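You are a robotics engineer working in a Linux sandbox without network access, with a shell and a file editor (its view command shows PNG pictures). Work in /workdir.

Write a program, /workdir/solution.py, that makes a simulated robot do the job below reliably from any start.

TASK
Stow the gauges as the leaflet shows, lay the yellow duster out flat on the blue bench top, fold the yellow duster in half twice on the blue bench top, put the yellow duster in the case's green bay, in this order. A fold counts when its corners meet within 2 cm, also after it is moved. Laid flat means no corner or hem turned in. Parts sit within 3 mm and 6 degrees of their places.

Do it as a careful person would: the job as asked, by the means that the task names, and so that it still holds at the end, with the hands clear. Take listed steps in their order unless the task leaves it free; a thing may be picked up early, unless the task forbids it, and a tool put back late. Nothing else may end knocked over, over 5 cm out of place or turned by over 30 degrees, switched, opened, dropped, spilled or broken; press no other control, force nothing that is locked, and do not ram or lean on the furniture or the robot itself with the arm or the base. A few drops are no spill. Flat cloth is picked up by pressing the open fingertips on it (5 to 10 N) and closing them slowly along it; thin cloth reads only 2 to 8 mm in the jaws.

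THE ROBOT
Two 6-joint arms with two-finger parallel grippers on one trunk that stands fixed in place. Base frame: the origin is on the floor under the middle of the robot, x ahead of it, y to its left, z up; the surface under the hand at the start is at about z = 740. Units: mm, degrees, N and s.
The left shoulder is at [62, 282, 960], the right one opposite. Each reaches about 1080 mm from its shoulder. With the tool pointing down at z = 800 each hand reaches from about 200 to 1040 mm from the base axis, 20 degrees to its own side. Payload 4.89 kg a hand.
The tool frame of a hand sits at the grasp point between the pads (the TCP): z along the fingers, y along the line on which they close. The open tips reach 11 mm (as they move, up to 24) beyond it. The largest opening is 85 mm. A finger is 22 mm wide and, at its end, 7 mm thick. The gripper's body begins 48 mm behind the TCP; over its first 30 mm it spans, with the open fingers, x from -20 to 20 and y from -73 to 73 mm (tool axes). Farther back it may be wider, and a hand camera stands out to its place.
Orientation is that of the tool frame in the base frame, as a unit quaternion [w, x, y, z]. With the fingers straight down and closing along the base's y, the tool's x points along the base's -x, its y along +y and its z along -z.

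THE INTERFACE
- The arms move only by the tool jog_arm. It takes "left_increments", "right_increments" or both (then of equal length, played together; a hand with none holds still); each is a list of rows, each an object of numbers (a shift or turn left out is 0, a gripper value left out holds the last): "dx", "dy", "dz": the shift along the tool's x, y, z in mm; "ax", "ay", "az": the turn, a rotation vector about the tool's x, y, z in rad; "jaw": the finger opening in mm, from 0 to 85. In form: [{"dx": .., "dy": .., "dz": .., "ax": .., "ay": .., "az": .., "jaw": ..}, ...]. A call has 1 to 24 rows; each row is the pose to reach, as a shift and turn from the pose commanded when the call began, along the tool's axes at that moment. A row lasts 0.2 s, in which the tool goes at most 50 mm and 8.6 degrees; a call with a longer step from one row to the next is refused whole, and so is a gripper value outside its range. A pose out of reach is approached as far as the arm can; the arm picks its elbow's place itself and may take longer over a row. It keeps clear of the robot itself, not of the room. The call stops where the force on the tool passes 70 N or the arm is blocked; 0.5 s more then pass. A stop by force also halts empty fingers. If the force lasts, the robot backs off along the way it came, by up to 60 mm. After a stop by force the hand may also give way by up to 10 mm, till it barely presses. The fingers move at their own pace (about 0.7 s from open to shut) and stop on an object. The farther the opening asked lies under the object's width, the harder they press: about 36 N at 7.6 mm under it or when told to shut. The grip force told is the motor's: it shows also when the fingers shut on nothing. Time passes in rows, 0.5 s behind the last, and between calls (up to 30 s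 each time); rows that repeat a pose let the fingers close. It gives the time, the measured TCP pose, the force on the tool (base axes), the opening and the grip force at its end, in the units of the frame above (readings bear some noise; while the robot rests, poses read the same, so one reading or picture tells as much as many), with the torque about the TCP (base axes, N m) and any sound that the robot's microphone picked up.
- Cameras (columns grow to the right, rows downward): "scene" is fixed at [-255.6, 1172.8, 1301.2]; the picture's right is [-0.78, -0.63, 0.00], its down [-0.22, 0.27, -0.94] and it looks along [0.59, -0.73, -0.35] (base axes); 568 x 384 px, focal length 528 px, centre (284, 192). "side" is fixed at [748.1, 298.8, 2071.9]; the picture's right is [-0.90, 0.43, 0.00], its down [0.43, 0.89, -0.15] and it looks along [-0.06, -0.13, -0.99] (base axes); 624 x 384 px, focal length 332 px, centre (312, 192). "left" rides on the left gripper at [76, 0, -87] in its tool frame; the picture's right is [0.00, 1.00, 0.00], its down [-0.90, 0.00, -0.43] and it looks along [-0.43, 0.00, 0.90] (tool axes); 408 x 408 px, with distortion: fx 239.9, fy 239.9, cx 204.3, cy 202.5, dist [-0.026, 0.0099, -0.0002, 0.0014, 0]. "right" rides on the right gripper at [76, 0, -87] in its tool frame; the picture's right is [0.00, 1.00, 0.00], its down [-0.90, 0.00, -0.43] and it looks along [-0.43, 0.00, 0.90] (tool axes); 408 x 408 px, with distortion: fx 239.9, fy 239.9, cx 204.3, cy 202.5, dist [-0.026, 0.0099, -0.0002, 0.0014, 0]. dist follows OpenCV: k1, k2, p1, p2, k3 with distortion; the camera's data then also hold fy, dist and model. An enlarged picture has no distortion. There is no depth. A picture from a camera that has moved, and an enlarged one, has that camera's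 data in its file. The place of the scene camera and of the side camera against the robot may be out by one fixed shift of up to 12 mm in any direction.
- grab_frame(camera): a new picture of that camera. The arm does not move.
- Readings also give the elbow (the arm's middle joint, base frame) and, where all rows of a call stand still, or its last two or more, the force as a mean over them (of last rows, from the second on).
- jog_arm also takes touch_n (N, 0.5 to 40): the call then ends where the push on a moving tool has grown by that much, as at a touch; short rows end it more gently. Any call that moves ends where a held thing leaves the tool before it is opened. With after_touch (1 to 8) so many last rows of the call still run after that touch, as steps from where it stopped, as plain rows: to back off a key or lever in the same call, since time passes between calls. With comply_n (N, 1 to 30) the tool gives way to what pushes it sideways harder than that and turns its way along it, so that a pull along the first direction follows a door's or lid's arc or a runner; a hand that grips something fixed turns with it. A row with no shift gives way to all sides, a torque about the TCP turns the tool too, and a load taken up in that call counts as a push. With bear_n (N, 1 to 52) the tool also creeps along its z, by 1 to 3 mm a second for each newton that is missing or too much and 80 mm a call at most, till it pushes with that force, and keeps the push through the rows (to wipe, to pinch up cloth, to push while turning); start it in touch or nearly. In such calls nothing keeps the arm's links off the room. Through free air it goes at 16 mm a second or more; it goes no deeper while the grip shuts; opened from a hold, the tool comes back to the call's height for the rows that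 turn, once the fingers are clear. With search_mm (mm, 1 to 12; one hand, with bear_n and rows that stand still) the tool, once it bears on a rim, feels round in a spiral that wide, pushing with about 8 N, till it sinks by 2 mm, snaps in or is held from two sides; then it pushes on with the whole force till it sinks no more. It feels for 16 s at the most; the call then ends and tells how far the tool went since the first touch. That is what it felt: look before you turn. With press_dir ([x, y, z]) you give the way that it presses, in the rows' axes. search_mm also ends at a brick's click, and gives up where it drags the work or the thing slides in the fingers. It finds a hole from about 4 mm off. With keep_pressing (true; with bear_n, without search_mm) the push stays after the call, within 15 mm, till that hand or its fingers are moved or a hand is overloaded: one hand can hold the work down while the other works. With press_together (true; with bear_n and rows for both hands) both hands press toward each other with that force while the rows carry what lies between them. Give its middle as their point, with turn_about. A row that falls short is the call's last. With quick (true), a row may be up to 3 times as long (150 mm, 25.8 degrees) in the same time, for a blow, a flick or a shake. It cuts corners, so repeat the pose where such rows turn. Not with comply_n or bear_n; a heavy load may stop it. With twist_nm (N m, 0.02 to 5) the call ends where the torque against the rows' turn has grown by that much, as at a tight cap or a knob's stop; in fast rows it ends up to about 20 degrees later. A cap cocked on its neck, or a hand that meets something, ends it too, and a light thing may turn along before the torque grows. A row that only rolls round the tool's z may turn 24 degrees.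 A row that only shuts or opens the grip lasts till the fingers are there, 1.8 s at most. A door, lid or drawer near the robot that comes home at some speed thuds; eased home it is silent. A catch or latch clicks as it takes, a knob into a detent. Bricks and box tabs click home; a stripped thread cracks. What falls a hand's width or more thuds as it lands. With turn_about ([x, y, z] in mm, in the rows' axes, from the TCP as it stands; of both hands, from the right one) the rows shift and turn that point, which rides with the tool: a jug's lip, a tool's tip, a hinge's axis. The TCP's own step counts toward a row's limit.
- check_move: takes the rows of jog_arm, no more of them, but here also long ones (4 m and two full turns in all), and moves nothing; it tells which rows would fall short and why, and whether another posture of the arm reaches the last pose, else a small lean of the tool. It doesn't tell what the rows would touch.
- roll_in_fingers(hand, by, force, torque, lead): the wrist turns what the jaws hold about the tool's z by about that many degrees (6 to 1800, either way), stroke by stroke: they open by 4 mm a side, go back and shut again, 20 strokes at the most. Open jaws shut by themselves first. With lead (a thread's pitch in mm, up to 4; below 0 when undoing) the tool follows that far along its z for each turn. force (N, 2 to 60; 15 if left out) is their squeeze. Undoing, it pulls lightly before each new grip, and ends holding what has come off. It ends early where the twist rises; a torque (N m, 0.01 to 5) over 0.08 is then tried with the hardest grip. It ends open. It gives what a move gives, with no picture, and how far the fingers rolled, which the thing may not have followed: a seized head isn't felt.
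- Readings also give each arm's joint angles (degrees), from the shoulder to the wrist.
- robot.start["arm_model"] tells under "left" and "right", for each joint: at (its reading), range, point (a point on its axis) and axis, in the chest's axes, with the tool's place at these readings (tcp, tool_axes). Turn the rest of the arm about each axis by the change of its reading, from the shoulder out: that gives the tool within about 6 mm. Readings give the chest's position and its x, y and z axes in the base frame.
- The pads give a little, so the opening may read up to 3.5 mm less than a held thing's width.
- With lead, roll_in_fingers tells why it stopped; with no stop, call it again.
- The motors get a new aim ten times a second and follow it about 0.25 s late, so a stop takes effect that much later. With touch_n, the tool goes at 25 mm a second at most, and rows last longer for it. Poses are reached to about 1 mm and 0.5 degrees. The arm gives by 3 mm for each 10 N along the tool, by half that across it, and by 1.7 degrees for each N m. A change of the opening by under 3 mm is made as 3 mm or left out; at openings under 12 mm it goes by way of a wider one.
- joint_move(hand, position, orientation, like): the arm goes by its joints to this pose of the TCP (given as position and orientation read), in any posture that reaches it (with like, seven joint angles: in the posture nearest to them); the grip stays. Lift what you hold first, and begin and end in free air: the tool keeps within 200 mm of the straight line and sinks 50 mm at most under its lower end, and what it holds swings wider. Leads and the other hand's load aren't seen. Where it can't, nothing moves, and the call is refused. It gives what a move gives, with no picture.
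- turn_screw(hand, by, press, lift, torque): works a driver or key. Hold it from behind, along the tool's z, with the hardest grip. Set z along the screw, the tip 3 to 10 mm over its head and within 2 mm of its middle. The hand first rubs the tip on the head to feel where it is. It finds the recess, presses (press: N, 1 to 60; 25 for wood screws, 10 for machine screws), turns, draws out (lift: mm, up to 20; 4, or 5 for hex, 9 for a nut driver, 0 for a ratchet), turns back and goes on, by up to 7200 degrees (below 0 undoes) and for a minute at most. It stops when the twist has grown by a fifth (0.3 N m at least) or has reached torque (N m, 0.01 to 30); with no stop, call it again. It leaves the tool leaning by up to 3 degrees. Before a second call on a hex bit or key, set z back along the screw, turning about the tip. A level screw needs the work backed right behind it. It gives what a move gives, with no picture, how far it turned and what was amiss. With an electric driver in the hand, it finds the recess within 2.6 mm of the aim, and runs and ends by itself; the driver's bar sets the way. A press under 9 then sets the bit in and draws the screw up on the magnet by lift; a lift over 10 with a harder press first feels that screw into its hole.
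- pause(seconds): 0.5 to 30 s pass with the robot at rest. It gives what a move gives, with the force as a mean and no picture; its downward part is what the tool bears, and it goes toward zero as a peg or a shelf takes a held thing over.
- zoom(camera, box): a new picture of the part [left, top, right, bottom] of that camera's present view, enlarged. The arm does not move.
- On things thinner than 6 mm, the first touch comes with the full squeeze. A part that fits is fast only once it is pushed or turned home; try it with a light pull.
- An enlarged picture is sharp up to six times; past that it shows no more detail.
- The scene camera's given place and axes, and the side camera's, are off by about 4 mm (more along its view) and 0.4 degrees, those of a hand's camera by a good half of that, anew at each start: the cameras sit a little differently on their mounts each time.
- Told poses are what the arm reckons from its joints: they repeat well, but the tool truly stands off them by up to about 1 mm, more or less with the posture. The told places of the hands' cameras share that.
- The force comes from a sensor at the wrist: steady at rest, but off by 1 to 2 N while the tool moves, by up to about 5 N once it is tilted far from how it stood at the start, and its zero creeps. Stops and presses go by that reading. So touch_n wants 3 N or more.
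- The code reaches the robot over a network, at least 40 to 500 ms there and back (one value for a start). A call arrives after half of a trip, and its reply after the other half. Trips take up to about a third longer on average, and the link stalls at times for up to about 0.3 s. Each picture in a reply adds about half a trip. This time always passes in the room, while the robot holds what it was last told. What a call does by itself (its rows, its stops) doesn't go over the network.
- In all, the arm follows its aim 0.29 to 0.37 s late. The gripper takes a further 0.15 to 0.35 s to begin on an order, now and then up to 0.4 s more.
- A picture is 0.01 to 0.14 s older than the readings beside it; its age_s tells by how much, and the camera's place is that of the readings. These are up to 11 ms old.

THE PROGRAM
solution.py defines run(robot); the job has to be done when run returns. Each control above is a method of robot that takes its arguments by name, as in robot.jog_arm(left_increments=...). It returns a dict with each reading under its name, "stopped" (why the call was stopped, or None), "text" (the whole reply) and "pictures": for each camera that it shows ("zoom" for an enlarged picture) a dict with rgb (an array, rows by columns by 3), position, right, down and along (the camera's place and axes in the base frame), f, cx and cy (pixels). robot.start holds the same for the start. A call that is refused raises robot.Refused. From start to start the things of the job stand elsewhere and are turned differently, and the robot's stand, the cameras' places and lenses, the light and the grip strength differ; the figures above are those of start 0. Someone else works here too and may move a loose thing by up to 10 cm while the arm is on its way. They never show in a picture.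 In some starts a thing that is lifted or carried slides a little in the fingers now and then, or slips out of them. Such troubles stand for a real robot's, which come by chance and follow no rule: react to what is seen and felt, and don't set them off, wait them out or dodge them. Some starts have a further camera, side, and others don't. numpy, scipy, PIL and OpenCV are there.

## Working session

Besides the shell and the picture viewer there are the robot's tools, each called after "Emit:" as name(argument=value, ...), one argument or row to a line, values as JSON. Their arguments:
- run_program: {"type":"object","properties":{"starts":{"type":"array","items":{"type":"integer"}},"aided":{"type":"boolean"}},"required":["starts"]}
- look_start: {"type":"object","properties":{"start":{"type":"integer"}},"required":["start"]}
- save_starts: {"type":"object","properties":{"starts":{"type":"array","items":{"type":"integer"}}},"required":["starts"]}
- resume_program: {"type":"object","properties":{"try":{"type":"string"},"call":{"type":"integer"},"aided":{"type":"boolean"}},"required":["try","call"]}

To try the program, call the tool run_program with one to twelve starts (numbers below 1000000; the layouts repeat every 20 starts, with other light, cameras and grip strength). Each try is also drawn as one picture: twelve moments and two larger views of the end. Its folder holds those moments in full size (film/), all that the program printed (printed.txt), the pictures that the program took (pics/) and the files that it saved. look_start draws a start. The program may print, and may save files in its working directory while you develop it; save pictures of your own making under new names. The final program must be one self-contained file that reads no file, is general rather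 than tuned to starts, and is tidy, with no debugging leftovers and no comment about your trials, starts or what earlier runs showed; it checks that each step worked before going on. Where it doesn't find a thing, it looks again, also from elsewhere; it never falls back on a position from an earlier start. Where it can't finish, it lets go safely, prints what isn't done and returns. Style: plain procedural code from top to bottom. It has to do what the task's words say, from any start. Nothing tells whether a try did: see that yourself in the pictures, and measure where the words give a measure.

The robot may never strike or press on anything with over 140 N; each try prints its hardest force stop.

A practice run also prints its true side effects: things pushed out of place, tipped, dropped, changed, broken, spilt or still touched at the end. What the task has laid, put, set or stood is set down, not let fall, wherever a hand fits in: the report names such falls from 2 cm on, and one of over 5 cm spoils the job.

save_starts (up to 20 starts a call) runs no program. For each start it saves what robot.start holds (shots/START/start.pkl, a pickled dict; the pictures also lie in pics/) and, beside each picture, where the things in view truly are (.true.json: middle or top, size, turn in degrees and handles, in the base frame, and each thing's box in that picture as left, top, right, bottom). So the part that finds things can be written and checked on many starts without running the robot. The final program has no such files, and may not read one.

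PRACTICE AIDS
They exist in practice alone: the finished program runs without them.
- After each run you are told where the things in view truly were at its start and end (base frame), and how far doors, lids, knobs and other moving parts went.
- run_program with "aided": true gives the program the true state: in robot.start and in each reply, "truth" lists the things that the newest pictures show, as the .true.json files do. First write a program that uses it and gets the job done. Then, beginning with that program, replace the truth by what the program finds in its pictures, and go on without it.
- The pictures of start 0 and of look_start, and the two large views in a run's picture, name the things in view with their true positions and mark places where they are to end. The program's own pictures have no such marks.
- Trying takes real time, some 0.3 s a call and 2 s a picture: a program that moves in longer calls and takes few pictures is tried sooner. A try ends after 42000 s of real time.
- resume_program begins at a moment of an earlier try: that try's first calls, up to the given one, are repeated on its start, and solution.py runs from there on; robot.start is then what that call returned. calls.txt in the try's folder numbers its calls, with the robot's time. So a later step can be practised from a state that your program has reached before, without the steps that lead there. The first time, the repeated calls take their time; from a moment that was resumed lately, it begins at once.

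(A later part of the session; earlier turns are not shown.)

Emit:
run_program(
  starts=[312,313,314,315,316,317,318,319,320,321,322,323],
)

```text
start 312: the program ran to its end; ended at 604 s after 310 calls; force stops 0; side effects: none; picture: runs/066_start312/film.png
truly, at the start (base frame, mm): small setting ring middle [455.0, -373.0, 748.0], turned 110.0 degrees; small master plug middle [776.0, -133.0, 762.0], turned -101.0 degrees; middle setting ring middle [530.0, -382.0, 748.0], turned -125.0 degrees; middle master plug middle [751.0, 49.0, 762.0], turned 93.0 degrees; large setting ring middle [645.0, -456.0, 748.0], turned 48.0 degrees; large master plug middle [555.0, 49.0, 762.0], turned 67.0 degrees; small vee block middle [679.0, 66.0, 755.0], turned -123.0 degrees; small vee block middle [706.0, -25.0, 755.0], turned 16.0 degrees; cylinder square middle [673.0, -94.0, 763.0], turned 176.0 degrees; yellow duster middle [558.0, 403.0, 758.0], its own corners [[607.0, 446.0, 742.0], [584.0, 332.0, 775.0], [516.0, 273.0, 741.0], [526.0, 469.0, 741.0]], 35% lying open; blue bench top top [700.0, -10.0, 740.0], turned -90.0 degrees; case's green bay top [493.0, -220.0, 750.0], turned -90.0 degrees; wooden case middle [565.0, -220.0, 757.0], turned -90.0 degrees
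truly, at the end (base frame, mm): small setting ring middle [617.0, -156.0, 770.0], turned 110.0 degrees; small master plug middle [712.0, -158.0, 772.0], turned -100.0 degrees; middle setting ring middle [617.0, -216.0, 770.0], turned -125.0 degrees; middle master plug middle [712.0, -220.0, 772.0], turned 93.0 degrees; large setting ring middle [617.0, -282.0, 770.0], turned 49.0 degrees; large master plug middle [712.0, -282.0, 772.0], turned 67.0 degrees; small vee block middle [666.0, -255.0, 765.0], turned -90.0 degrees; small vee block middle [667.0, -187.0, 765.0], turned 90.0 degrees; cylinder square middle [666.0, -298.0, 773.0], turned -94.0 degrees; yellow duster middle [493.0, -217.0, 753.0], its own corners [[558.0, -290.0, 752.0], [560.0, -285.0, 751.0], [558.0, -281.0, 755.0], [555.0, -289.0, 754.0]], 28% lying open; blue bench top top [700.0, -10.0, 740.0], turned -90.0 degrees; case's green bay top [494.0, -220.0, 750.0], turned -90.0 degrees; wooden case middle [565.0, -220.0, 757.0], turned -90.0 degrees
Done: the gauges are stowed, and the duster lies folded in the bay.

start 313: the program ran to its end; ended at 639 s after 339 calls; force stops 0; side effects: none; picture: runs/066_start313/film.png
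truly, at the start (base frame, mm): small setting ring middle [647.0, -404.0, 748.0], turned 62.0 degrees; small master plug middle [729.0, 137.0, 762.0], turned -73.0 degrees; middle setting ring middle [942.0, -227.0, 748.0], turned 6.0 degrees; middle master plug middle [869.0, 103.0, 762.0], turned 113.0 degrees; large setting ring middle [771.0, -330.0, 748.0], turned -2.0 degrees; large master plug middle [535.0, 1.0, 762.0], turned 177.0 degrees; small vee block middle [755.0, 89.0, 755.0], turned -9.0 degrees; small vee block middle [704.0, 27.0, 755.0], turned -152.0 degrees; cylinder square middle [633.0, -2.0, 763.0], turned -93.0 degrees; yellow duster middle [683.0, 400.0, 753.0], its own corners [[732.0, 451.0, 741.0], [782.0, 382.0, 767.0], [697.0, 269.0, 741.0], [567.0, 397.0, 741.0]], 40% lying open; blue bench top top [800.0, 40.0, 740.0], turned -90.0 degrees; case's green bay top [593.0, -170.0, 750.0], turned -90.0 degrees; wooden case middle [665.0, -170.0, 757.0], turned -90.0 degrees
truly, at the end (base frame, mm): small setting ring middle [717.0, -106.0, 770.0], turned 61.0 degrees; small master plug middle [812.0, -107.0, 772.0], turned -43.0 degrees; middle setting ring middle [717.0, -166.0, 770.0], turned -40.0 degrees; middle master plug middle [812.0, -169.0, 772.0], turned 110.0 degrees; large setting ring middle [717.0, -232.0, 770.0], turned 28.0 degrees; large master plug middle [812.0, -232.0, 772.0], turned 177.0 degrees; small vee block middle [766.0, -203.0, 765.0], turned -90.0 degrees; small vee block middle [766.0, -136.0, 765.0], turned -90.0 degrees; cylinder square middle [766.0, -248.0, 773.0], turned -93.0 degrees; yellow duster middle [595.0, -166.0, 754.0], its own corners [[659.0, -234.0, 757.0], [660.0, -234.0, 756.0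], [656.0, -239.0, 751.0], [662.0, -231.0, 751.0]], 27% lying open; blue bench top top [800.0, 40.0, 740.0], turned -90.0 degrees; case's green bay top [593.0, -170.0, 750.0], turned -90.0 degrees
Done: the gauges are stowed, and the duster lies folded in the bay.

start 314: the program ran to its end; ended at 700 s after 317 calls; force stops 0; side effects: none; picture: runs/066_start314/film.png
truly, at the start (base frame, mm): small setting ring middle [611.0, -116.0, 748.0], turned -24.0 degrees; small master plug middle [638.0, 47.0, 762.0], turned -108.0 degrees; middle setting ring middle [734.0, -416.0, 748.0], turned -106.0 degrees; middle master plug middle [716.0, -28.0, 762.0], turned 180.0 degrees; large setting ring middle [628.0, -468.0, 748.0], turned 30.0 degrees; large master plug middle [747.0, -134.0, 762.0], turned -140.0 degrees; small vee block middle [885.0, -184.0, 755.0], turned -3.0 degrees; small vee block middle [726.0, 17.0, 755.0], turned 1.0 degrees; cylinder square middle [833.0, -94.0, 763.0], turned 56.0 degrees; yellow duster middle [671.0, 281.0, 753.0], its own corners [[698.0, 356.0, 741.0], [733.0, 264.0, 757.0], [710.0, 141.0, 741.0], [533.0, 314.0, 741.0]], 44% lying open; blue bench top top [800.0, -60.0, 740.0], turned -90.0 degrees; case's green bay top [593.0, -270.0, 750.0], turned -90.0 degrees; wooden case middle [665.0, -270.0, 757.0], turned -90.0 degrees
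truly, at the end (base frame, mm): small setting ring middle [717.0, -206.0, 770.0], turned -24.0 degrees; small master plug middle [812.0, -208.0, 772.0], turned 158.0 degrees; middle setting ring middle [717.0, -266.0, 770.0], turned -136.0 degrees; middle master plug middle [812.0, -270.0, 772.0], turned 105.0 degrees; large setting ring middle [717.0, -332.0, 770.0], turned 31.0 degrees; large master plug middle [812.0, -332.0, 772.0], turned -140.0 degrees; small vee block middle [767.0, -236.0, 765.0], turned -90.0 degrees; small vee block middle [766.0, -305.0, 765.0], turned -90.0 degrees; cylinder square middle [766.0, -348.0, 773.0], turned 56.0 degrees; yellow duster middle [596.0, -265.0, 754.0], its own corners [[662.0, -332.0, 753.0], [659.0, -341.0, 753.0], [661.0, -333.0, 751.0], [662.0, -329.0, 755.0]], 27% lying open; blue bench top top [800.0, -60.0, 740.0], turned -90.0 degrees; case's green bay top [594.0, -270.0, 750.0], turned -90.0 degrees; wooden case middle [665.0, -270.0, 757.0], turned -90.0 degrees
Done: the gauges are stowed, and the duster lies folded in the bay.

start 315: the program ran to its end; ended at 730 s after 369 calls; force stops 0; side effects: none; picture: runs/066_start315/film.png
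truly, at the start (base frame, mm): small setting ring middle [736.0, -406.0, 748.0], turned -75.0 degrees; small master plug middle [729.0, 129.0, 762.0], turned -41.0 degrees; middle setting ring middle [849.0, -373.0, 748.0], turned -10.0 degrees; middle master plug middle [811.0, 16.0, 762.0], turned 127.0 degrees; large setting ring middle [806.0, -445.0, 748.0], turned -7.0 degrees; large master plug middle [706.0, -39.0, 762.0], turned -29.0 degrees; small vee block middle [596.0, -75.0, 755.0], turned 134.0 degrees; small vee block middle [614.0, 50.0, 755.0], turned -3.0 degrees; cylinder square middle [827.0, 166.0, 763.0], turned -157.0 degrees; yellow duster middle [606.0, 302.0, 754.0], its own corners [[636.0, 369.0, 741.0], [718.0, 311.0, 756.0], [600.0, 146.0, 741.0], [541.0, 358.0, 741.0]], 42% lying open; blue bench top top [800.0, -10.0, 740.0], turned -90.0 degrees; case's green bay top [593.0, -220.0, 750.0], turned -90.0 degrees; wooden case middle [665.0, -220.0, 757.0], turned -90.0 degrees
truly, at the end (base frame, mm): small setting ring middle [717.0, -156.0, 770.0], turned -75.0 degrees; small master plug middle [812.0, -158.0, 772.0], turned -120.0 degrees; middle setting ring middle [717.0, -216.0, 770.0], turned -11.0 degrees; middle master plug middle [812.0, -220.0, 772.0], turned 127.0 degrees; large setting ring middle [717.0, -282.0, 770.0], turned -7.0 degrees; large master plug middle [811.0, -282.0, 772.0], turned -29.0 degrees; small vee block middle [766.0, -186.0, 765.0], turned 90.0 degrees; small vee block middle [766.0, -254.0, 765.0], turned -90.0 degrees; cylinder square middle [766.0, -298.0, 773.0], turned -157.0 degrees; yellow duster middle [593.0, -215.0, 754.0], its own corners [[655.0, -286.0, 754.0], [656.0, -288.0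, 752.0], [658.0, -285.0, 751.0], [658.0, -280.0, 755.0]], 26% lying open; blue bench top top [800.0, -10.0, 740.0], turned -90.0 degrees; case's green bay top [593.0, -220.0, 750.0], turned -90.0 degrees; wooden case middle [665.0, -220.0, 757.0], turned -90.0 degrees
Done: the gauges are stowed, and the duster lies folded in the bay.

start 316: the program ran to its end; ended at 747 s after 372 calls; force stops 0; side effects: none; picture: runs/066_start316/film.png
truly, at the start (base frame, mm): small setting ring middle [928.0, -263.0, 748.0], turned 113.0 degrees; small master plug middle [897.0, 168.0, 762.0], turned -120.0 degrees; middle setting ring middle [898.0, -391.0, 748.0], turned 115.0 degrees; middle master plug middle [945.0, -72.0, 762.0], turned 143.0 degrees; large setting ring middle [868.0, 10.0, 748.0], turned 60.0 degrees; large master plug middle [643.0, 22.0, 762.0], turned 16.0 degrees; small vee block middle [863.0, 95.0, 755.0], turned 115.0 degrees; small vee block middle [804.0, -13.0, 755.0], turned -78.0 degrees; cylinder square middle [768.0, 58.0, 763.0], turned -20.0 degrees; yellow duster middle [735.0, 399.0, 754.0], its own corners [[778.0, 445.0, 741.0], [819.0, 335.0, 773.0], [696.0, 254.0, 741.0], [628.0, 495.0, 741.0]], 47% lying open; blue bench top top [850.0, 40.0, 740.0], turned -90.0 degrees; case's green bay top [643.0, -170.0, 750.0], turned -90.0 degrees; wooden case middle [715.0, -170.0, 757.0], turned -90.0 degrees
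truly, at the end (base frame, mm): small setting ring middle [768.0, -106.0, 770.0], turned 113.0 degrees; small master plug middle [862.0, -108.0, 772.0], turned -116.0 degrees; middle setting ring middle [768.0, -166.0, 770.0], turned 116.0 degrees; middle master plug middle [863.0, -170.0, 772.0], turned 143.0 degrees; large setting ring middle [768.0, -232.0, 770.0], turned 58.0 degrees; large master plug middle [862.0, -232.0, 772.0], turned 16.0 degrees; small vee block middle [817.0, -204.0, 765.0], turned 90.0 degrees; small vee block middle [817.0, -136.0, 765.0], turned -90.0 degrees; cylinder square middle [816.0, -248.0, 773.0], turned -20.0 degrees; yellow duster middle [647.0, -166.0, 754.0], its own corners [[708.0, -235.0, 751.0], [711.0, -234.0, 757.0], [710.0, -238.0, 756.0], [707.0, -240.0, 753.0]], 26% lying open; blue bench top top [850.0, 40.0, 740.0], turned -90.0 degrees; case's green bay top [644.0, -170.0, 750.0], turned -90.0 degrees
Done: the gauges are stowed, and the duster lies folded in the bay.

start 317: the program ran to its end; ended at 612 s after 307 calls; force stops 0; side effects: none; picture: runs/066_start317/film.png
truly, at the start (base frame, mm): small setting ring middle [731.0, -457.0, 748.0], turned 170.0 degrees; small master plug middle [646.0, -308.0, 762.0], turned -168.0 degrees; middle setting ring middle [728.0, -344.0, 748.0], turned 126.0 degrees; middle master plug middle [584.0, 112.0, 762.0], turned 70.0 degrees; large setting ring middle [471.0, -444.0, 748.0], turned -78.0 degrees; large master plug middle [467.0, -18.0, 762.0], turned -22.0 degrees; small vee block middle [614.0, -18.0, 755.0], turned -10.0 degrees; small vee block middle [782.0, -63.0, 755.0], turned 26.0 degrees; cylinder square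 middle [471.0, 144.0, 763.0], turned -27.0 degrees; yellow duster middle [566.0, 436.0, 755.0], its own corners [[622.0, 476.0, 741.0], [610.0, 362.0, 741.0], [550.0, 306.0, 741.0], [433.0, 508.0, 741.0]], 44% lying open; blue bench top top [700.0, 40.0, 740.0], turned -90.0 degrees; case's green bay top [493.0, -170.0, 750.0], turned -90.0 degrees; wooden case middle [565.0, -170.0, 757.0], turned -90.0 degrees; leaflet middle [929.0, -39.0, 873.0], turned -90.0 degrees
truly, at the end (base frame, mm): small setting ring middle [617.0, -106.0, 770.0], turned 169.0 degrees; small master plug middle [712.0, -108.0, 772.0], turned -168.0 degrees; middle setting ring middle [617.0, -166.0, 770.0], turned 142.0 degrees; middle master plug middle [712.0, -170.0, 772.0], turned 70.0 degrees; large setting ring middle [617.0, -232.0, 770.0], turned -78.0 degrees; large master plug middle [712.0, -232.0, 772.0], turned -22.0 degrees; small vee block middle [666.0, -204.0, 765.0], turned -90.0 degrees; small vee block middle [667.0, -136.0, 765.0], turned 90.0 degrees; cylinder square middle [666.0, -248.0, 773.0], turned -26.0 degrees; yellow duster middle [495.0, -170.0, 754.0], its own corners [[558.0, -239.0, 756.0], [558.0, -243.0, 754.0], [559.0, -241.0, 752.0], [559.0, -234.0, 751.0]], 27% lying open; blue bench top top [700.0, 40.0, 740.0], turned -90.0 degrees; case's green bay top [494.0, -170.0, 750.0], turned -90.0 degrees; wooden case middle [565.0, -170.0, 757.0], turned -90.0 degrees
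truly, parts that move: bar lathe emergency stop switch slides from 0 (shut) to 12 (open) mm: 0 at the start, 0 to 0 on the way, 0 at the end
Done: the gauges are stowed, and the duster lies folded in the bay.

start 318: the program ran to its end; ended at 623 s after 303 calls; force stops 0; side effects: none; picture: runs/066_start318/film.png
truly, at the start (base frame, mm): small setting ring middle [552.0, -467.0, 748.0], turned -164.0 degrees; small master plug middle [585.0, -41.0, 762.0], turned 93.0 degrees; middle setting ring middle [724.0, -276.0, 748.0], turned -93.0 degrees; middle master plug middle [583.0, 173.0, 762.0], turned -4.0 degrees; large setting ring middle [647.0, -427.0, 748.0], turned 121.0 degrees; large master plug middle [651.0, -121.0, 762.0], turned -162.0 degrees; small vee block middle [441.0, -32.0, 755.0], turned -149.0 degrees; small vee block middle [651.0, 61.0, 755.0], turned 137.0 degrees; cylinder square middle [660.0, -64.0, 763.0], turned 82.0 degrees; yellow duster middle [566.0, 315.0, 760.0], its own corners [[616.0, 362.0, 741.0], [616.0, 251.0, 746.0], [563.0, 182.0, 741.0], [511.0, 384.0, 743.0]], 35% lying open; blue bench top top [650.0, -60.0, 740.0], turned -90.0 degrees; case's green bay top [443.0, -270.0, 750.0], turned -90.0 degrees; leaflet middle [869.0, -180.0, 873.0], turned -90.0 degrees; wooden case middle [515.0, -270.0, 757.0], turned -90.0 degrees
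truly, at the end (base frame, mm): small setting ring middle [568.0, -206.0, 770.0], turned -164.0 degrees; small master plug middle [663.0, -208.0, 772.0], turned 92.0 degrees; middle setting ring middle [568.0, -266.0, 770.0], turned -93.0 degrees; middle master plug middle [663.0, -270.0, 772.0], turned -4.0 degrees; large setting ring middle [568.0, -332.0, 770.0], turned 136.0 degrees; large master plug middle [663.0, -332.0, 772.0], turned -162.0 degrees; small vee block middle [617.0, -236.0, 765.0], turned -90.0 degrees; small vee block middle [616.0, -304.0, 765.0], turned 90.0 degrees; cylinder square middle [616.0, -348.0, 773.0], turned 82.0 degrees; yellow duster middle [447.0, -266.0, 754.0], its own corners [[510.0, -337.0, 759.0], [508.0, -342.0, 754.0], [507.0, -335.0, 752.0], [511.0, -333.0, 751.0]], 27% lying open; blue bench top top [650.0, -60.0, 740.0], turned -90.0 degrees; case's green bay top [444.0, -270.0, 750.0], turned -90.0 degrees; wooden case middle [515.0, -270.0, 757.0], turned -90.0 degrees
truly, parts that move: bar lathe emergency stop switch slides from 0 (shut) to 12 (open) mm: 0 at the start, 0 to 0 on the way, 0 at the end
Done: the gauges are stowed, and the duster lies folded in the bay.

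start 319: the program ran to its end; ended at 648 s after 321 calls; force stops 0; side effects: none; picture: runs/066_start319/film.png
truly, at the start (base frame, mm): small setting ring middle [824.0, -180.0, 748.0], turned 61.0 degrees; small master plug middle [831.0, 23.0, 762.0], turned 83.0 degrees; middle setting ring middle [713.0, -311.0, 748.0], turned 80.0 degrees; middle master plug middle [611.0, 40.0, 762.0], turned 52.0 degrees; large setting ring middle [806.0, -449.0, 748.0], turned 100.0 degrees; large master plug middle [557.0, 88.0, 762.0], turned 71.0 degrees; small vee block middle [796.0, 99.0, 755.0], turned 41.0 degrees; small vee block middle [625.0, -27.0, 755.0], turned -47.0 degrees; cylinder square middle [692.0, 230.0, 763.0], turned 65.0 degrees; yellow duster middle [647.0, 409.0, 754.0], its own corners [[676.0, 456.0, 741.0], [760.0, 397.0, 772.0], [623.0, 262.0, 741.0], [580.0, 473.0, 741.0]], 38% lying open; blue bench top top [750.0, 40.0, 740.0], turned -90.0 degrees; case's green bay top [543.0, -170.0, 750.0], turned -90.0 degrees; wooden case middle [615.0, -170.0, 757.0], turned -90.0 degrees; leaflet middle [975.0, -153.0, 873.0], turned -93.0 degrees
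truly, at the end (base frame, mm): small setting ring middle [667.0, -106.0, 770.0], turned 61.0 degrees; small master plug middle [762.0, -108.0, 772.0], turned 84.0 degrees; middle setting ring middle [667.0, -166.0, 770.0], turned 140.0 degrees; middle master plug middle [762.0, -170.0, 772.0], turned 52.0 degrees; large setting ring middle [667.0, -232.0, 770.0], turned 100.0 degrees; large master plug middle [762.0, -231.0, 772.0], turned 70.0 degrees; small vee block middle [716.0, -204.0, 765.0], turned -90.0 degrees; small vee block middle [716.0, -136.0, 765.0], turned -90.0 degrees; cylinder square middle [716.0, -248.0, 773.0], turned 67.0 degrees; yellow duster middle [546.0, -166.0, 754.0], its own corners [[610.0, -238.0, 754.0], [614.0, -234.0, 751.0], [609.0, -233.0, 756.0], [607.0, -239.0, 755.0]], 27% lying open; blue bench top top [750.0, 40.0, 740.0], turned -90.0 degrees; case's green bay top [544.0, -170.0, 750.0], turned -90.0 degrees; wooden case middle [615.0, -170.0, 757.0], turned -90.0 degrees
Done: the gauges are stowed, and the duster lies folded in the bay.

start 320: the program ran to its end; ended at 679 s after 305 calls; force stops 0; side effects: none; picture: runs/066_start320/film.png
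truly, at the start (base frame, mm): small setting ring middle [951.0, -281.0, 748.0], turned 18.0 degrees; small master plug middle [671.0, 99.0, 762.0], turned -42.0 degrees; middle setting ring middle [690.0, -266.0, 748.0], turned 68.0 degrees; middle master plug middle [533.0, 42.0, 762.0], turned -50.0 degrees; large setting ring middle [712.0, -359.0, 748.0], turned -179.0 degrees; large master plug middle [598.0, 218.0, 762.0], turned -51.0 degrees; small vee block middle [839.0, 69.0, 755.0], turned -6.0 degrees; small vee block middle [755.0, 74.0, 755.0], turned 121.0 degrees; cylinder square middle [672.0, 142.0, 763.0], turned 0.0 degrees; yellow duster middle [698.0, 438.0, 754.0], its own corners [[749.0, 485.0, 742.0], [801.0, 394.0, 763.0], [651.0, 297.0, 741.0], [611.0, 515.0, 741.0]], 42% lying open; blue bench top top [800.0, 90.0, 740.0], turned -90.0 degrees; case's green bay top [593.0, -120.0, 750.0], turned -90.0 degrees; wooden case middle [665.0, -120.0, 757.0], turned -90.0 degrees
truly, at the end (base frame, mm): small setting ring middle [717.0, -56.0, 770.0], turned -11.0 degrees; small master plug middle [812.0, -58.0, 772.0], turned 48.0 degrees; middle setting ring middle [717.0, -116.0, 770.0], turned 99.0 degrees; middle master plug middle [812.0, -120.0, 772.0], turned -50.0 degrees; large setting ring middle [717.0, -182.0, 770.0], turned -179.0 degrees; large master plug middle [812.0, -182.0, 772.0], turned -51.0 degrees; small vee block middle [766.0, -86.0, 765.0], turned 89.0 degrees; small vee block middle [767.0, -154.0, 765.0], turned 90.0 degrees; cylinder square middle [766.0, -198.0, 773.0], turned 0.0 degrees; yellow duster middle [596.0, -115.0, 754.0], its own corners [[656.0, -189.0, 756.0], [657.0, -190.0, 754.0],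 [660.0, -184.0, 752.0], [661.0, -179.0, 751.0]], 27% lying open; blue bench top top [800.0, 90.0, 740.0], turned -90.0 degrees; case's green bay top [594.0, -120.0, 750.0], turned -90.0 degrees
Done: the gauges are stowed, and the duster lies folded in the bay.

start 321: the program ran to its end; ended at 838 s after 400 calls; force stops 0; side effects: none; picture: runs/066_start321/film.png
truly, at the start (base frame, mm): small setting ring middle [655.0, -383.0, 748.0], turned -154.0 degrees; small master plug middle [743.0, 149.0, 762.0], turned 161.0 degrees; middle setting ring middle [679.0, -455.0, 748.0], turned -64.0 degrees; middle master plug middle [913.0, 96.0, 762.0], turned 76.0 degrees; large setting ring middle [489.0, -413.0, 748.0], turned -6.0 degrees; large master plug middle [811.0, 34.0, 762.0], turned 84.0 degrees; small vee block middle [533.0, -46.0, 755.0], turned 147.0 degrees; small vee block middle [760.0, 55.0, 755.0], turned 105.0 degrees; cylinder square middle [567.0, 4.0, 763.0], turned -180.0 degrees; yellow duster middle [581.0, 346.0, 760.0], its own corners [[599.0, 399.0, 742.0], [627.0, 310.0, 749.0], [590.0, 206.0, 741.0], [548.0, 396.0, 741.0]], 32% lying open; blue bench top top [750.0, -10.0, 740.0], turned -90.0 degrees; case's green bay top [543.0, -220.0, 750.0], turned -90.0 degrees; wooden case middle [615.0, -220.0, 757.0], turned -90.0 degrees
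truly, at the end (base frame, mm): small setting ring middle [669.0, -157.0, 770.0], turned -154.0 degrees; small master plug middle [764.0, -159.0, 772.0], turned 161.0 degrees; middle setting ring middle [669.0, -216.0, 770.0], turned -34.0 degrees; middle master plug middle [764.0, -221.0, 772.0], turned 106.0 degrees; large setting ring middle [669.0, -283.0, 770.0], turned -12.0 degrees; large master plug middle [764.0, -283.0, 772.0], turned 84.0 degrees; small vee block middle [717.0, -186.0, 765.0], turned 90.0 degrees; small vee block middle [718.0, -255.0, 765.0], turned 90.0 degrees; cylinder square middle [718.0, -299.0, 773.0], turned 150.0 degrees; yellow duster middle [543.0, -213.0, 754.0], its own corners [[609.0, -279.0, 755.0], [606.0, -289.0, 752.0], [607.0, -288.0, 751.0], [590.0, -288.0, 751.0]], 27% lying open; blue bench top top [750.0, -10.0, 740.0], turned -90.0 degrees; case's green bay top [545.0, -220.0, 750.0], turned -90.0 degrees; wooden case middle [617.0, -221.0, 757.0], turned -90.0 degrees
Done: the gauges are stowed, and the duster lies folded in the bay.

start 322: the program ran to its end; ended at 679 s after 321 calls; force stops 0; side effects: none; picture: runs/066_start322/film.png
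truly, at the start (base frame, mm): small setting ring middle [357.0, -470.0, 748.0], turned 126.0 degrees; small master plug middle [652.0, -37.0, 762.0], turned -32.0 degrees; middle setting ring middle [678.0, -417.0, 748.0], turned -143.0 degrees; middle master plug middle [782.0, 44.0, 762.0], turned 101.0 degrees; large setting ring middle [460.0, -417.0, 748.0], turned -4.0 degrees; large master plug middle [658.0, 90.0, 762.0], turned -133.0 degrees; small vee block middle [746.0, -65.0, 755.0], turned -91.0 degrees; small vee block middle [555.0, -51.0, 755.0], turned 112.0 degrees; cylinder square middle [485.0, -97.0, 763.0], turned 71.0 degrees; yellow duster middle [455.0, 289.0, 756.0], its own corners [[487.0, 356.0, 741.0], [539.0, 242.0, 749.0], [470.0, 154.0, 741.0], [343.0, 365.0, 741.0]], 42% lying open; blue bench top top [650.0, -60.0, 740.0], turned -90.0 degrees; case's green bay top [444.0, -270.0, 750.0], turned -90.0 degrees; wooden case middle [515.0, -270.0, 757.0], turned -90.0 degrees; leaflet middle [882.0, -285.0, 873.0], turned -89.0 degrees
truly, at the end (base frame, mm): small setting ring middle [567.0, -206.0, 770.0], turned 126.0 degrees; small master plug middle [662.0, -208.0, 772.0], turned -32.0 degrees; middle setting ring middle [567.0, -266.0, 770.0], turned -114.0 degrees; middle master plug middle [662.0, -270.0, 772.0], turned 101.0 degrees; large setting ring middle [568.0, -332.0, 770.0], turned -49.0 degrees; large master plug middle [663.0, -332.0, 772.0], turned -133.0 degrees; small vee block middle [616.0, -236.0, 765.0], turned -90.0 degrees; small vee block middle [616.0, -304.0, 765.0], turned 90.0 degrees; cylinder square middle [616.0, -348.0, 773.0], turned 71.0 degrees; yellow duster middle [442.0, -265.0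, 754.0], its own corners [[503.0, -341.0, 752.0], [505.0, -329.0, 751.0], [508.0, -331.0, 756.0], [509.0, -330.0, 754.0]], 27% lying open; blue bench top top [650.0, -60.0, 740.0], turned -90.0 degrees; case's green bay top [444.0, -270.0, 750.0], turned -90.0 degrees; wooden case middle [515.0, -270.0, 757.0], turned -90.0 degrees
Done: the gauges are stowed, and the duster lies folded in the bay.

start 323: the program ran to its end; ended at 720 s after 363 calls; force stops 0; side effects: none; picture: runs/066_start323/film.png
truly, at the start (base frame, mm): small setting ring middle [886.0, -508.0, 748.0], turned -129.0 degrees; small master plug middle [924.0, 8.0, 762.0], turned 84.0 degrees; middle setting ring middle [768.0, -399.0, 748.0], turned 41.0 degrees; middle master plug middle [756.0, -51.0, 762.0], turned -165.0 degrees; large setting ring middle [917.0, -386.0, 748.0], turned -139.0 degrees; large master plug middle [585.0, 102.0, 762.0], turned 139.0 degrees; small vee block middle [878.0, 87.0, 755.0], turned 28.0 degrees; small vee block middle [847.0, 3.0, 755.0], turned 30.0 degrees; cylinder square middle [652.0, -16.0, 763.0], turned 32.0 degrees; yellow duster middle [685.0, 361.0, 757.0], its own corners [[695.0, 430.0, 741.0], [768.0, 355.0, 751.0], [741.0, 236.0, 741.0], [610.0, 389.0, 741.0]], 34% lying open; blue bench top top [850.0, -10.0, 740.0], turned -90.0 degrees; case's green bay top [657.0, -227.0, 750.0], turned -90.0 degrees; wooden case middle [728.0, -226.0, 757.0], turned -90.0 degrees
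truly, at the end (base frame, mm): small setting ring middle [779.0, -161.0, 770.0], turned -129.0 degrees; small master plug middle [875.0, -162.0, 772.0], turned 86.0 degrees; middle setting ring middle [780.0, -221.0, 770.0], turned 41.0 degrees; middle master plug middle [875.0, -224.0, 772.0], turned -165.0 degrees; large setting ring middle [781.0, -287.0, 770.0], turned -139.0 degrees; large master plug middle [876.0, -286.0, 772.0], turned 139.0 degrees; small vee block middle [829.0, -259.0, 765.0], turned -90.0 degrees; small vee block middle [829.0, -191.0, 765.0], turned 91.0 degrees; cylinder square middle [830.0, -303.0, 773.0], turned 32.0 degrees; yellow duster middle [659.0, -223.0, 754.0], its own corners [[723.0, -289.0, 760.0], [723.0, -296.0, 753.0], [723.0, -292.0, 752.0], [726.0, -289.0, 751.0]], 27% lying open; blue bench top top [850.0, -10.0, 740.0], turned -90.0 degrees; case's green bay top [657.0, -226.0, 750.0], turned -89.0 degrees
Done: the gauges are stowed, and the duster lies folded in the bay.
```

```bash
cd /workdir && python3 - <<'E'
import numpy as np, itertools
C={312:[[558,-290,752],[560,-285,751],[558,-281,755],[555,-289,754]],
313:[[659,-234,757],[660,-234,756],[656,-239,751],[662,-231,751]],
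314:[[662,-332,753],[659,-341,753],[661,-333,751],[662,-329,755]],
315:[[655,-286,754],[656,-288,752],[658,-285,751],[658,-280,755]],
316:[[708,-235,751],[711,-234,757],[710,-238,756],[707,-240,753]],
317:[[558,-239,756],[558,-243,754],[559,-241,752],[559,-234,751]],
318:[[510,-337,759],[508,-342,754],[507,-335,752],[511,-333,751]],
319:[[610,-238,754],[614,-234,751],[609,-233,756],[607,-239,755]],
320:[[656,-189,756],[657,-190,754],[660,-184,752],[661,-179,751]],
321:[[609,-279,755],[606,-289,752],[607,-288,751],[590,-288,751]],
322:[[503,-341,752],[505,-329,751],[508,-331,756],[509,-330,754]],
323:[[723,-289,760],[723,-296,753],[723,-292,752],[726,-289,751]]}
for k,c in C.items():
    c=np.array(c,float); print(k,[round(np.linalg.norm(a-b),1) for a,b in itertools.combinations(c,2)])
E
python3 dev/t27.py 066
```

```text
312 [np.float64(5.5), np.float64(9.5), np.float64(3.7), np.float64(6.0), np.float64(7.1), np.float64(8.6)]
313 [np.float64(1.4), np.float64(8.4), np.float64(7.3), np.float64(8.1), np.float64(6.2), np.float64(10.0)]
314 [np.float64(9.5), np.float64(2.4), np.float64(3.6), np.float64(8.5), np.float64(12.5), np.float64(5.7)]
315 [np.float64(3.0), np.float64(4.4), np.float64(6.8), np.float64(3.7), np.float64(8.8), np.float64(6.4)]
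316 [np.float64(6.8), np.float64(6.2), np.float64(5.5), np.float64(4.2), np.float64(8.2), np.float64(4.7)]
317 [np.float64(4.5), np.float64(4.6), np.float64(7.1), np.float64(3.0), np.float64(9.5), np.float64(7.1)]
318 [np.float64(7.3), np.float64(7.9), np.float64(9.0), np.float64(7.3), np.float64(9.9), np.float64(4.6)]
319 [np.float64(6.4), np.float64(5.5), np.float64(3.3), np.float64(7.1), np.float64(9.5), np.float64(6.4)]
320 [np.float64(2.4), np.float64(7.5), np.float64(12.2), np.float64(7.0), np.float64(12.1), np.float64(5.2)]
321 [np.float64(10.9), np.float64(10.0), np.float64(21.4), np.float64(1.7), np.float64(16.1), np.float64(17.0)]
322 [np.float64(12.2), np.float64(11.9), np.float64(12.7), np.float64(6.2), np.float64(5.1), np.float64(2.4)]
323 [np.float64(9.9), np.float64(8.5), np.float64(9.5), np.float64(4.1), np.float64(7.9), np.float64(4.4)]
312 1 cccihhcihhcihhciwiwihhchcihhcihhcihhcihhcihhcc...FSSPcPP
313 1 cccihhcihiihhciwihhciiiriihhcihhcihhcihhcihhcihihhcc....FSSPcPP
314 1 cccihiiiiriihhcihhcihhcihihhcihhciihhcihhcihhcihhcc..FFSSPcPP
315 1 cccihiiirriihhcihhciirriihihhciwihihhciwiwihhcihhcihhcihhcihhcc....FSSSPcPP
316 1 cccihihhcihhcrhihhcrhihhcihhciihhcihihhcihhcihhcc....FFFSSPcPP
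317 1 cccihhcihhcihhcihhcihhcihhcihhcihhcihhcc.......FFSSPcPP
318 1 cccihhcihhcihhcihhcihhcihhcihhcihhcihhcc....FFSSPcPPP
319 1 cccihhcihhcihihhciwihihhcihihhcihhcihhcihhcihhcc..FSSPcPP
320 1 cccihhcihhcihhcihhcihhcihihhcihhcihihhcihhcc...FSSPcPP
321 1 cccihihhcrhihhchcihhcihhcihhcihhcihhcihhciihhciwihhcc.......FFSS.cP.
322 1 cccihhcihhcihhcihhcihhcihhcihhcihhcihhcc........FSSPcPP
323 1 cccihhcrhihhcihhcrhihhcihihhcihhcihhcihhcihhcc.....FFSSPcPP
```

View /workdir/v/a.png

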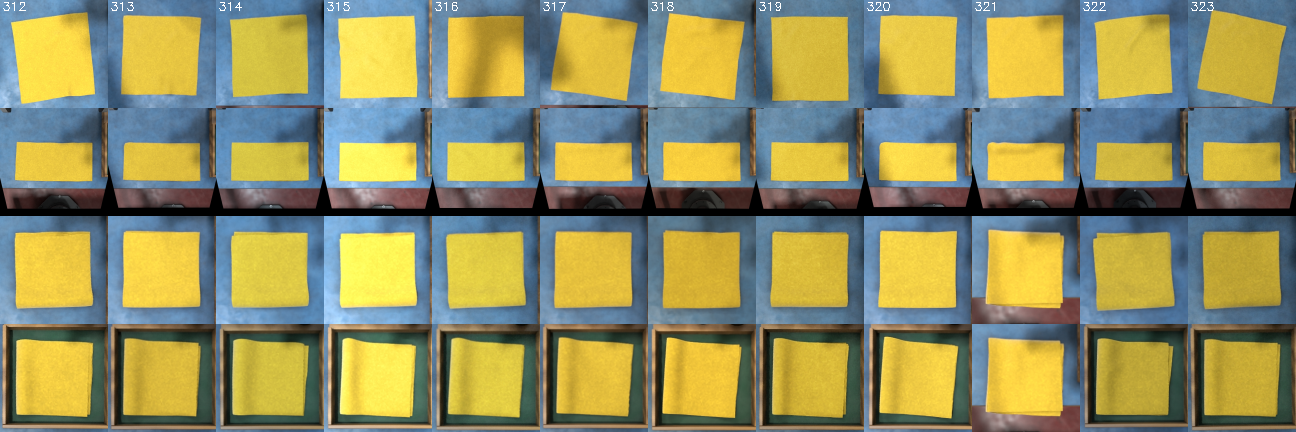

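View /workdir/runs/066_start321/film.png

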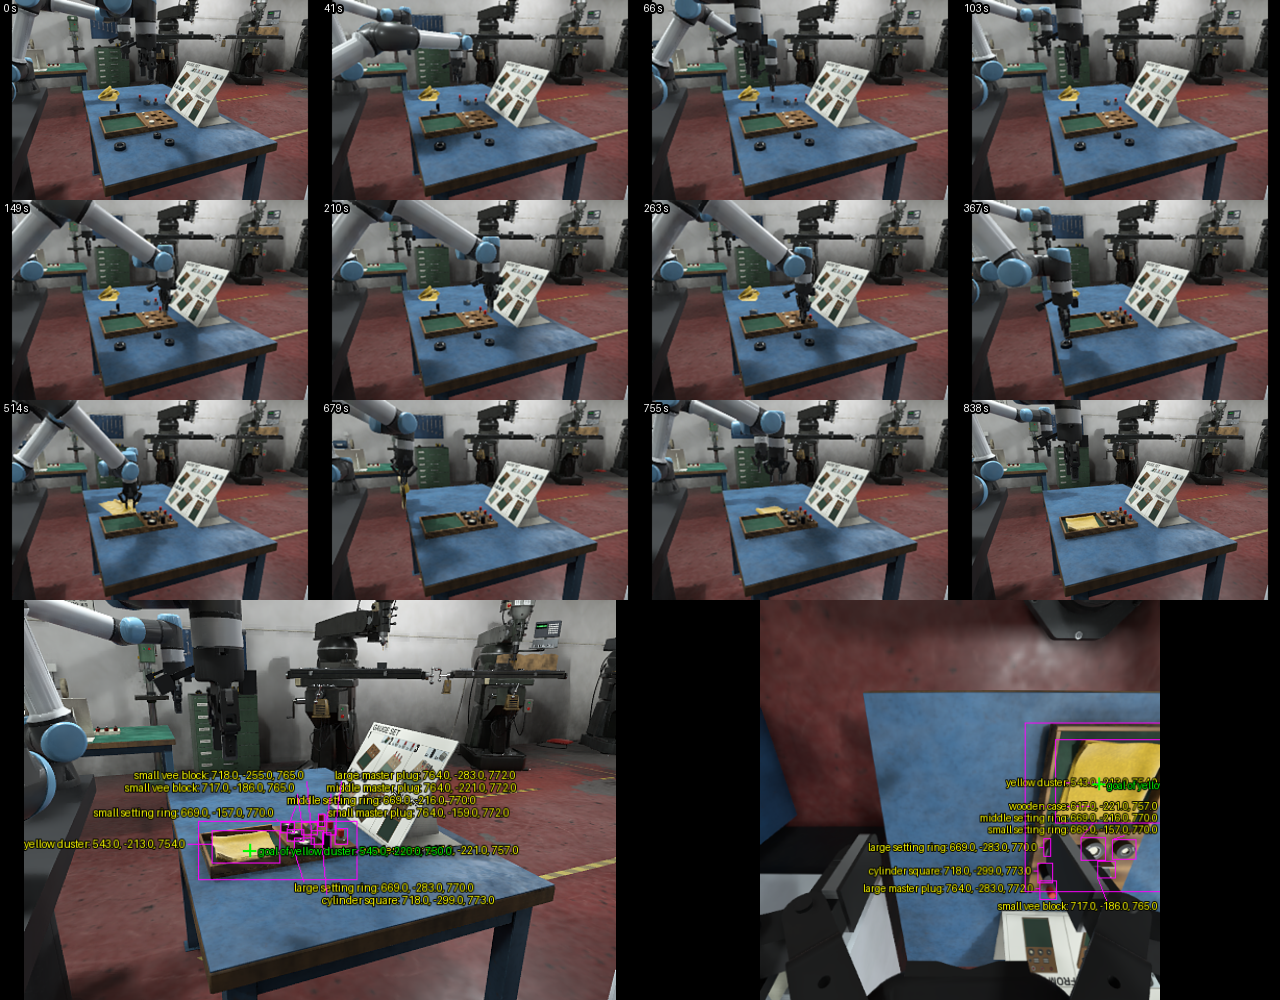

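```bash
cd /workdir && cat dev/mont.py; cat dev/util.py; ls runs/066_start321/pics | grep zoom.png | tail -22; tail -130 runs/066_start321/calls.txt | cut -c1-170
```

```text
import pickle, numpy as np, cv2, json, glob
from PIL import Image
for cam in ['side','scene']:
    for g in range(0,20,10):
        ims=[]
        for i in range(g,g+10):
            s=pickle.load(open(f'shots/{i}/start.pkl','rb'))
            if cam not in s['pictures']: 
                im=np.zeros((384,624,3),np.uint8)
            else: im=s['pictures'][cam]['rgb']
            im=cv2.resize(im,(624,384)).copy()
            cv2.putText(im,str(i),(5,25),0,1,(255,255,0),2)
            ims.append(im)
        while len(ims)%3: ims.append(ims[0]*0)
        Image.fromarray(np.vstack([np.hstack(ims[k:k+3]) for k in range(0,len(ims),3)])).save(f'v/m_{cam}_{g}.png')
for i in range(20):
    T={}
    for f in sorted(glob.glob(f'shots/{i}/pics/*.true.json')):
        for t in json.load(open(f))['things']:
            T[(t['name'],tuple(t.get('centre',t.get('top'))))]=t
    print('---',i)
    for k,t in sorted(T.items()):
        print('  ',t['name'],t.get('centre',t.get('top')),t.get('size'),t.get('yaw'),t.get('own_corners',''),t.get('lies_open',''),t.get('top_z',''))
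import json,numpy as np,cv2,pickle,glob
from PIL import Image
def load(f):
    p=json.load(open(f[:-4]+'.json')); p={k:(np.array(v,float) if isinstance(v,list) else v) for k,v in p.items()}
    p['rgb']=np.array(Image.open(f).convert('RGB')); return p
def project(p,P):
    q=np.asarray(P,float)-p['position']; z=q@p['along']; x=q@p['right']/z; y=q@p['down']/z
    if 'dist' in p:
        k1,k2,p1,p2,k3=p['dist']; r=x*x+y*y; s=1+k1*r+k2*r*r+k3*r**3
        x,y=x*s+2*p1*x*y+p2*(r+2*x*x),y*s+p1*(r+2*y*y)+2*p2*x*y
    return np.stack([p['cx']+p['f']*x,p['cy']+p.get('fy',p['f'])*y],-1)
def ortho(p,c,half,res,z,yaw=0):
    hx,hy=(half,half) if np.isscalar(half) else half
    a,b=np.meshgrid(np.arange(hx,-hx,-res),np.arange(hy,-hy,-res),indexing='ij')
    cs,sn=np.cos(np.radians(yaw)),np.sin(np.radians(yaw))
    P=np.stack([c[0]+cs*a-sn*b,c[1]+sn*a+cs*b,a*0+z],-1)
    uv=project(p,P).astype(np.float32)
    return cv2.remap(p['rgb'],uv[...,0],uv[...,1],cv2.INTER_CUBIC)
def truth(i):
    T={}
    for f in sorted(glob.glob(f'shots/{i}/pics/*.true.json')):
        for t in json.load(open(f))['things']: T[(t['name'],tuple(t.get('centre',t.get('top'))))]=t
    return list(T.values())
def zoom_of(run,n):
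    calls=[int(l.split()[0]) for l in open(f'runs/{run}/calls.txt') if l.strip().endswith('zoom')]
    fs=sorted(glob.glob(f'runs/{run}/pics/*_zoom.png'),key=lambda f:int(f.split('/')[-1].split('_')[0]))
    return load(fs[calls.index(n)])
250_zoom.png
255_zoom.png
258_zoom.png
259_zoom.png
266_zoom.png
269_zoom.png
284_zoom.png
300_zoom.png
311_zoom.png
320_zoom.png
330_zoom.png
341_zoom.png
351_zoom.png
361_zoom.png
371_zoom.png
384_zoom.png
399_zoom.png
410_zoom.png
423_zoom.png
425_zoom.png
438_zoom.png
450_zoom.png
271 495.2 s jog_arm
272 497.3 s jog_arm
273 498.7 s jog_arm
274 500.0 s jog_arm
275 504.7 s jog_arm
276 509.1 s jog_arm
277 509.4 s zoom
278 514.3 s jog_arm
279 516.0 s jog_arm
280 517.7 s jog_arm
281 519.2 s jog_arm
282 520.6 s jog_arm
283 521.9 s jog_arm
284 526.6 s jog_arm
285 531.1 s jog_arm
286 531.3 s zoom
287 535.4 s jog_arm
288 536.9 s jog_arm
289 539.7 s jog_arm
290 541.4 s jog_arm
291 543.0 s jog_arm
292 544.7 s jog_arm
293 548.4 s jog_arm
294 550.0 s jog_arm
295 552.7 s jog_arm
296 553.0 s zoom
297 558.1 s jog_arm
298 560.0 s jog_arm
299 561.7 s jog_arm
300 563.3 s jog_arm
301 564.8 s jog_arm
302 566.1 s jog_arm
303 570.6 s jog_arm
304 575.4 s jog_arm
305 575.7 s zoom
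306 579.9 s jog_arm
307 581.3 s jog_arm
308 584.1 s jog_arm
309 585.8 s jog_arm
310 589.7 s jog_arm
311 592.7 s jog_arm
312 596.2 s jog_arm
313 597.9 s jog_arm
314 600.8 s jog_arm
315 601.0 s zoom
316 605.5 s jog_arm
317 607.4 s jog_arm
318 609.1 s jog_arm
319 610.6 s jog_arm
320 612.0 s jog_arm
321 613.3 s jog_arm
322 617.2 s jog_arm
323 622.5 s jog_arm
324 622.7 s zoom
325 625.7 s jog_arm
326 627.2 s jog_arm
327 630.0 s jog_arm
328 631.6 s jog_arm
329 637.3 s jog_arm
330 638.4 s jog_arm
331 641.5 s jog_arm
332 644.9 s jog_arm
333 646.6 s jog_arm
334 652.3 s jog_arm
335 654.6 s jog_arm
336 654.8 s zoom
337 659.5 s jog_arm
338 661.2 s jog_arm
339 663.3 s jog_arm
340 671.0 s jog_arm
341 672.9 s jog_arm
342 678.5 s jog_arm
343 684.2 s jog_arm
344 685.3 s jog_arm
345 687.8 s jog_arm
346 690.8 s jog_arm
347 692.5 s jog_arm
348 696.5 s jog_arm
349 700.1 s jog_arm
350 700.4 s zoom
351 704.3 s jog_arm
352 705.8 s jog_arm
353 708.5 s jog_arm
354 710.2 s jog_arm
355 712.1 s jog_arm
356 715.5 s jog_arm
357 717.8 s jog_arm
358 719.5 s jog_arm
359 721.5 s jog_arm
360 721.8 s zoom
361 727.3 s jog_arm
362 731.8 s jog_arm
363 737.3 s jog_arm
364 739.2 s jog_arm
365 745.0 s jog_arm
366 747.0 s jog_arm
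367 749.5 s jog_arm
368 752.8 s jog_arm
369 754.7 s jog_arm
370 758.5 s jog_arm
371 762.2 s jog_arm
372 762.5 s zoom
373 765.0 s jog_arm
374 765.2 s zoom
375 771.0 s jog_arm
376 772.1 s jog_arm
377 773.6 s jog_arm
378 776.2 s jog_arm
379 777.9 s jog_arm
380 780.6 s jog_arm
381 786.3 s jog_arm
382 787.7 s jog_arm
383 790.8 s jog_arm
384 792.5 s jog_arm
385 794.8 s jog_arm
386 795.0 s zoom
387 800.4 s jog_arm
388 804.8 s jog_arm
389 810.3 s jog_arm
390 812.2 s jog_arm
391 817.5 s jog_arm
392 823.1 s jog_arm
393 824.4 s jog_arm
394 826.9 s jog_arm
395 829.6 s jog_arm
396 831.0 s jog_arm
397 833.1 s jog_arm
398 833.4 s zoom
399 834.9 s pause
400 837.8 s jog_arm
```

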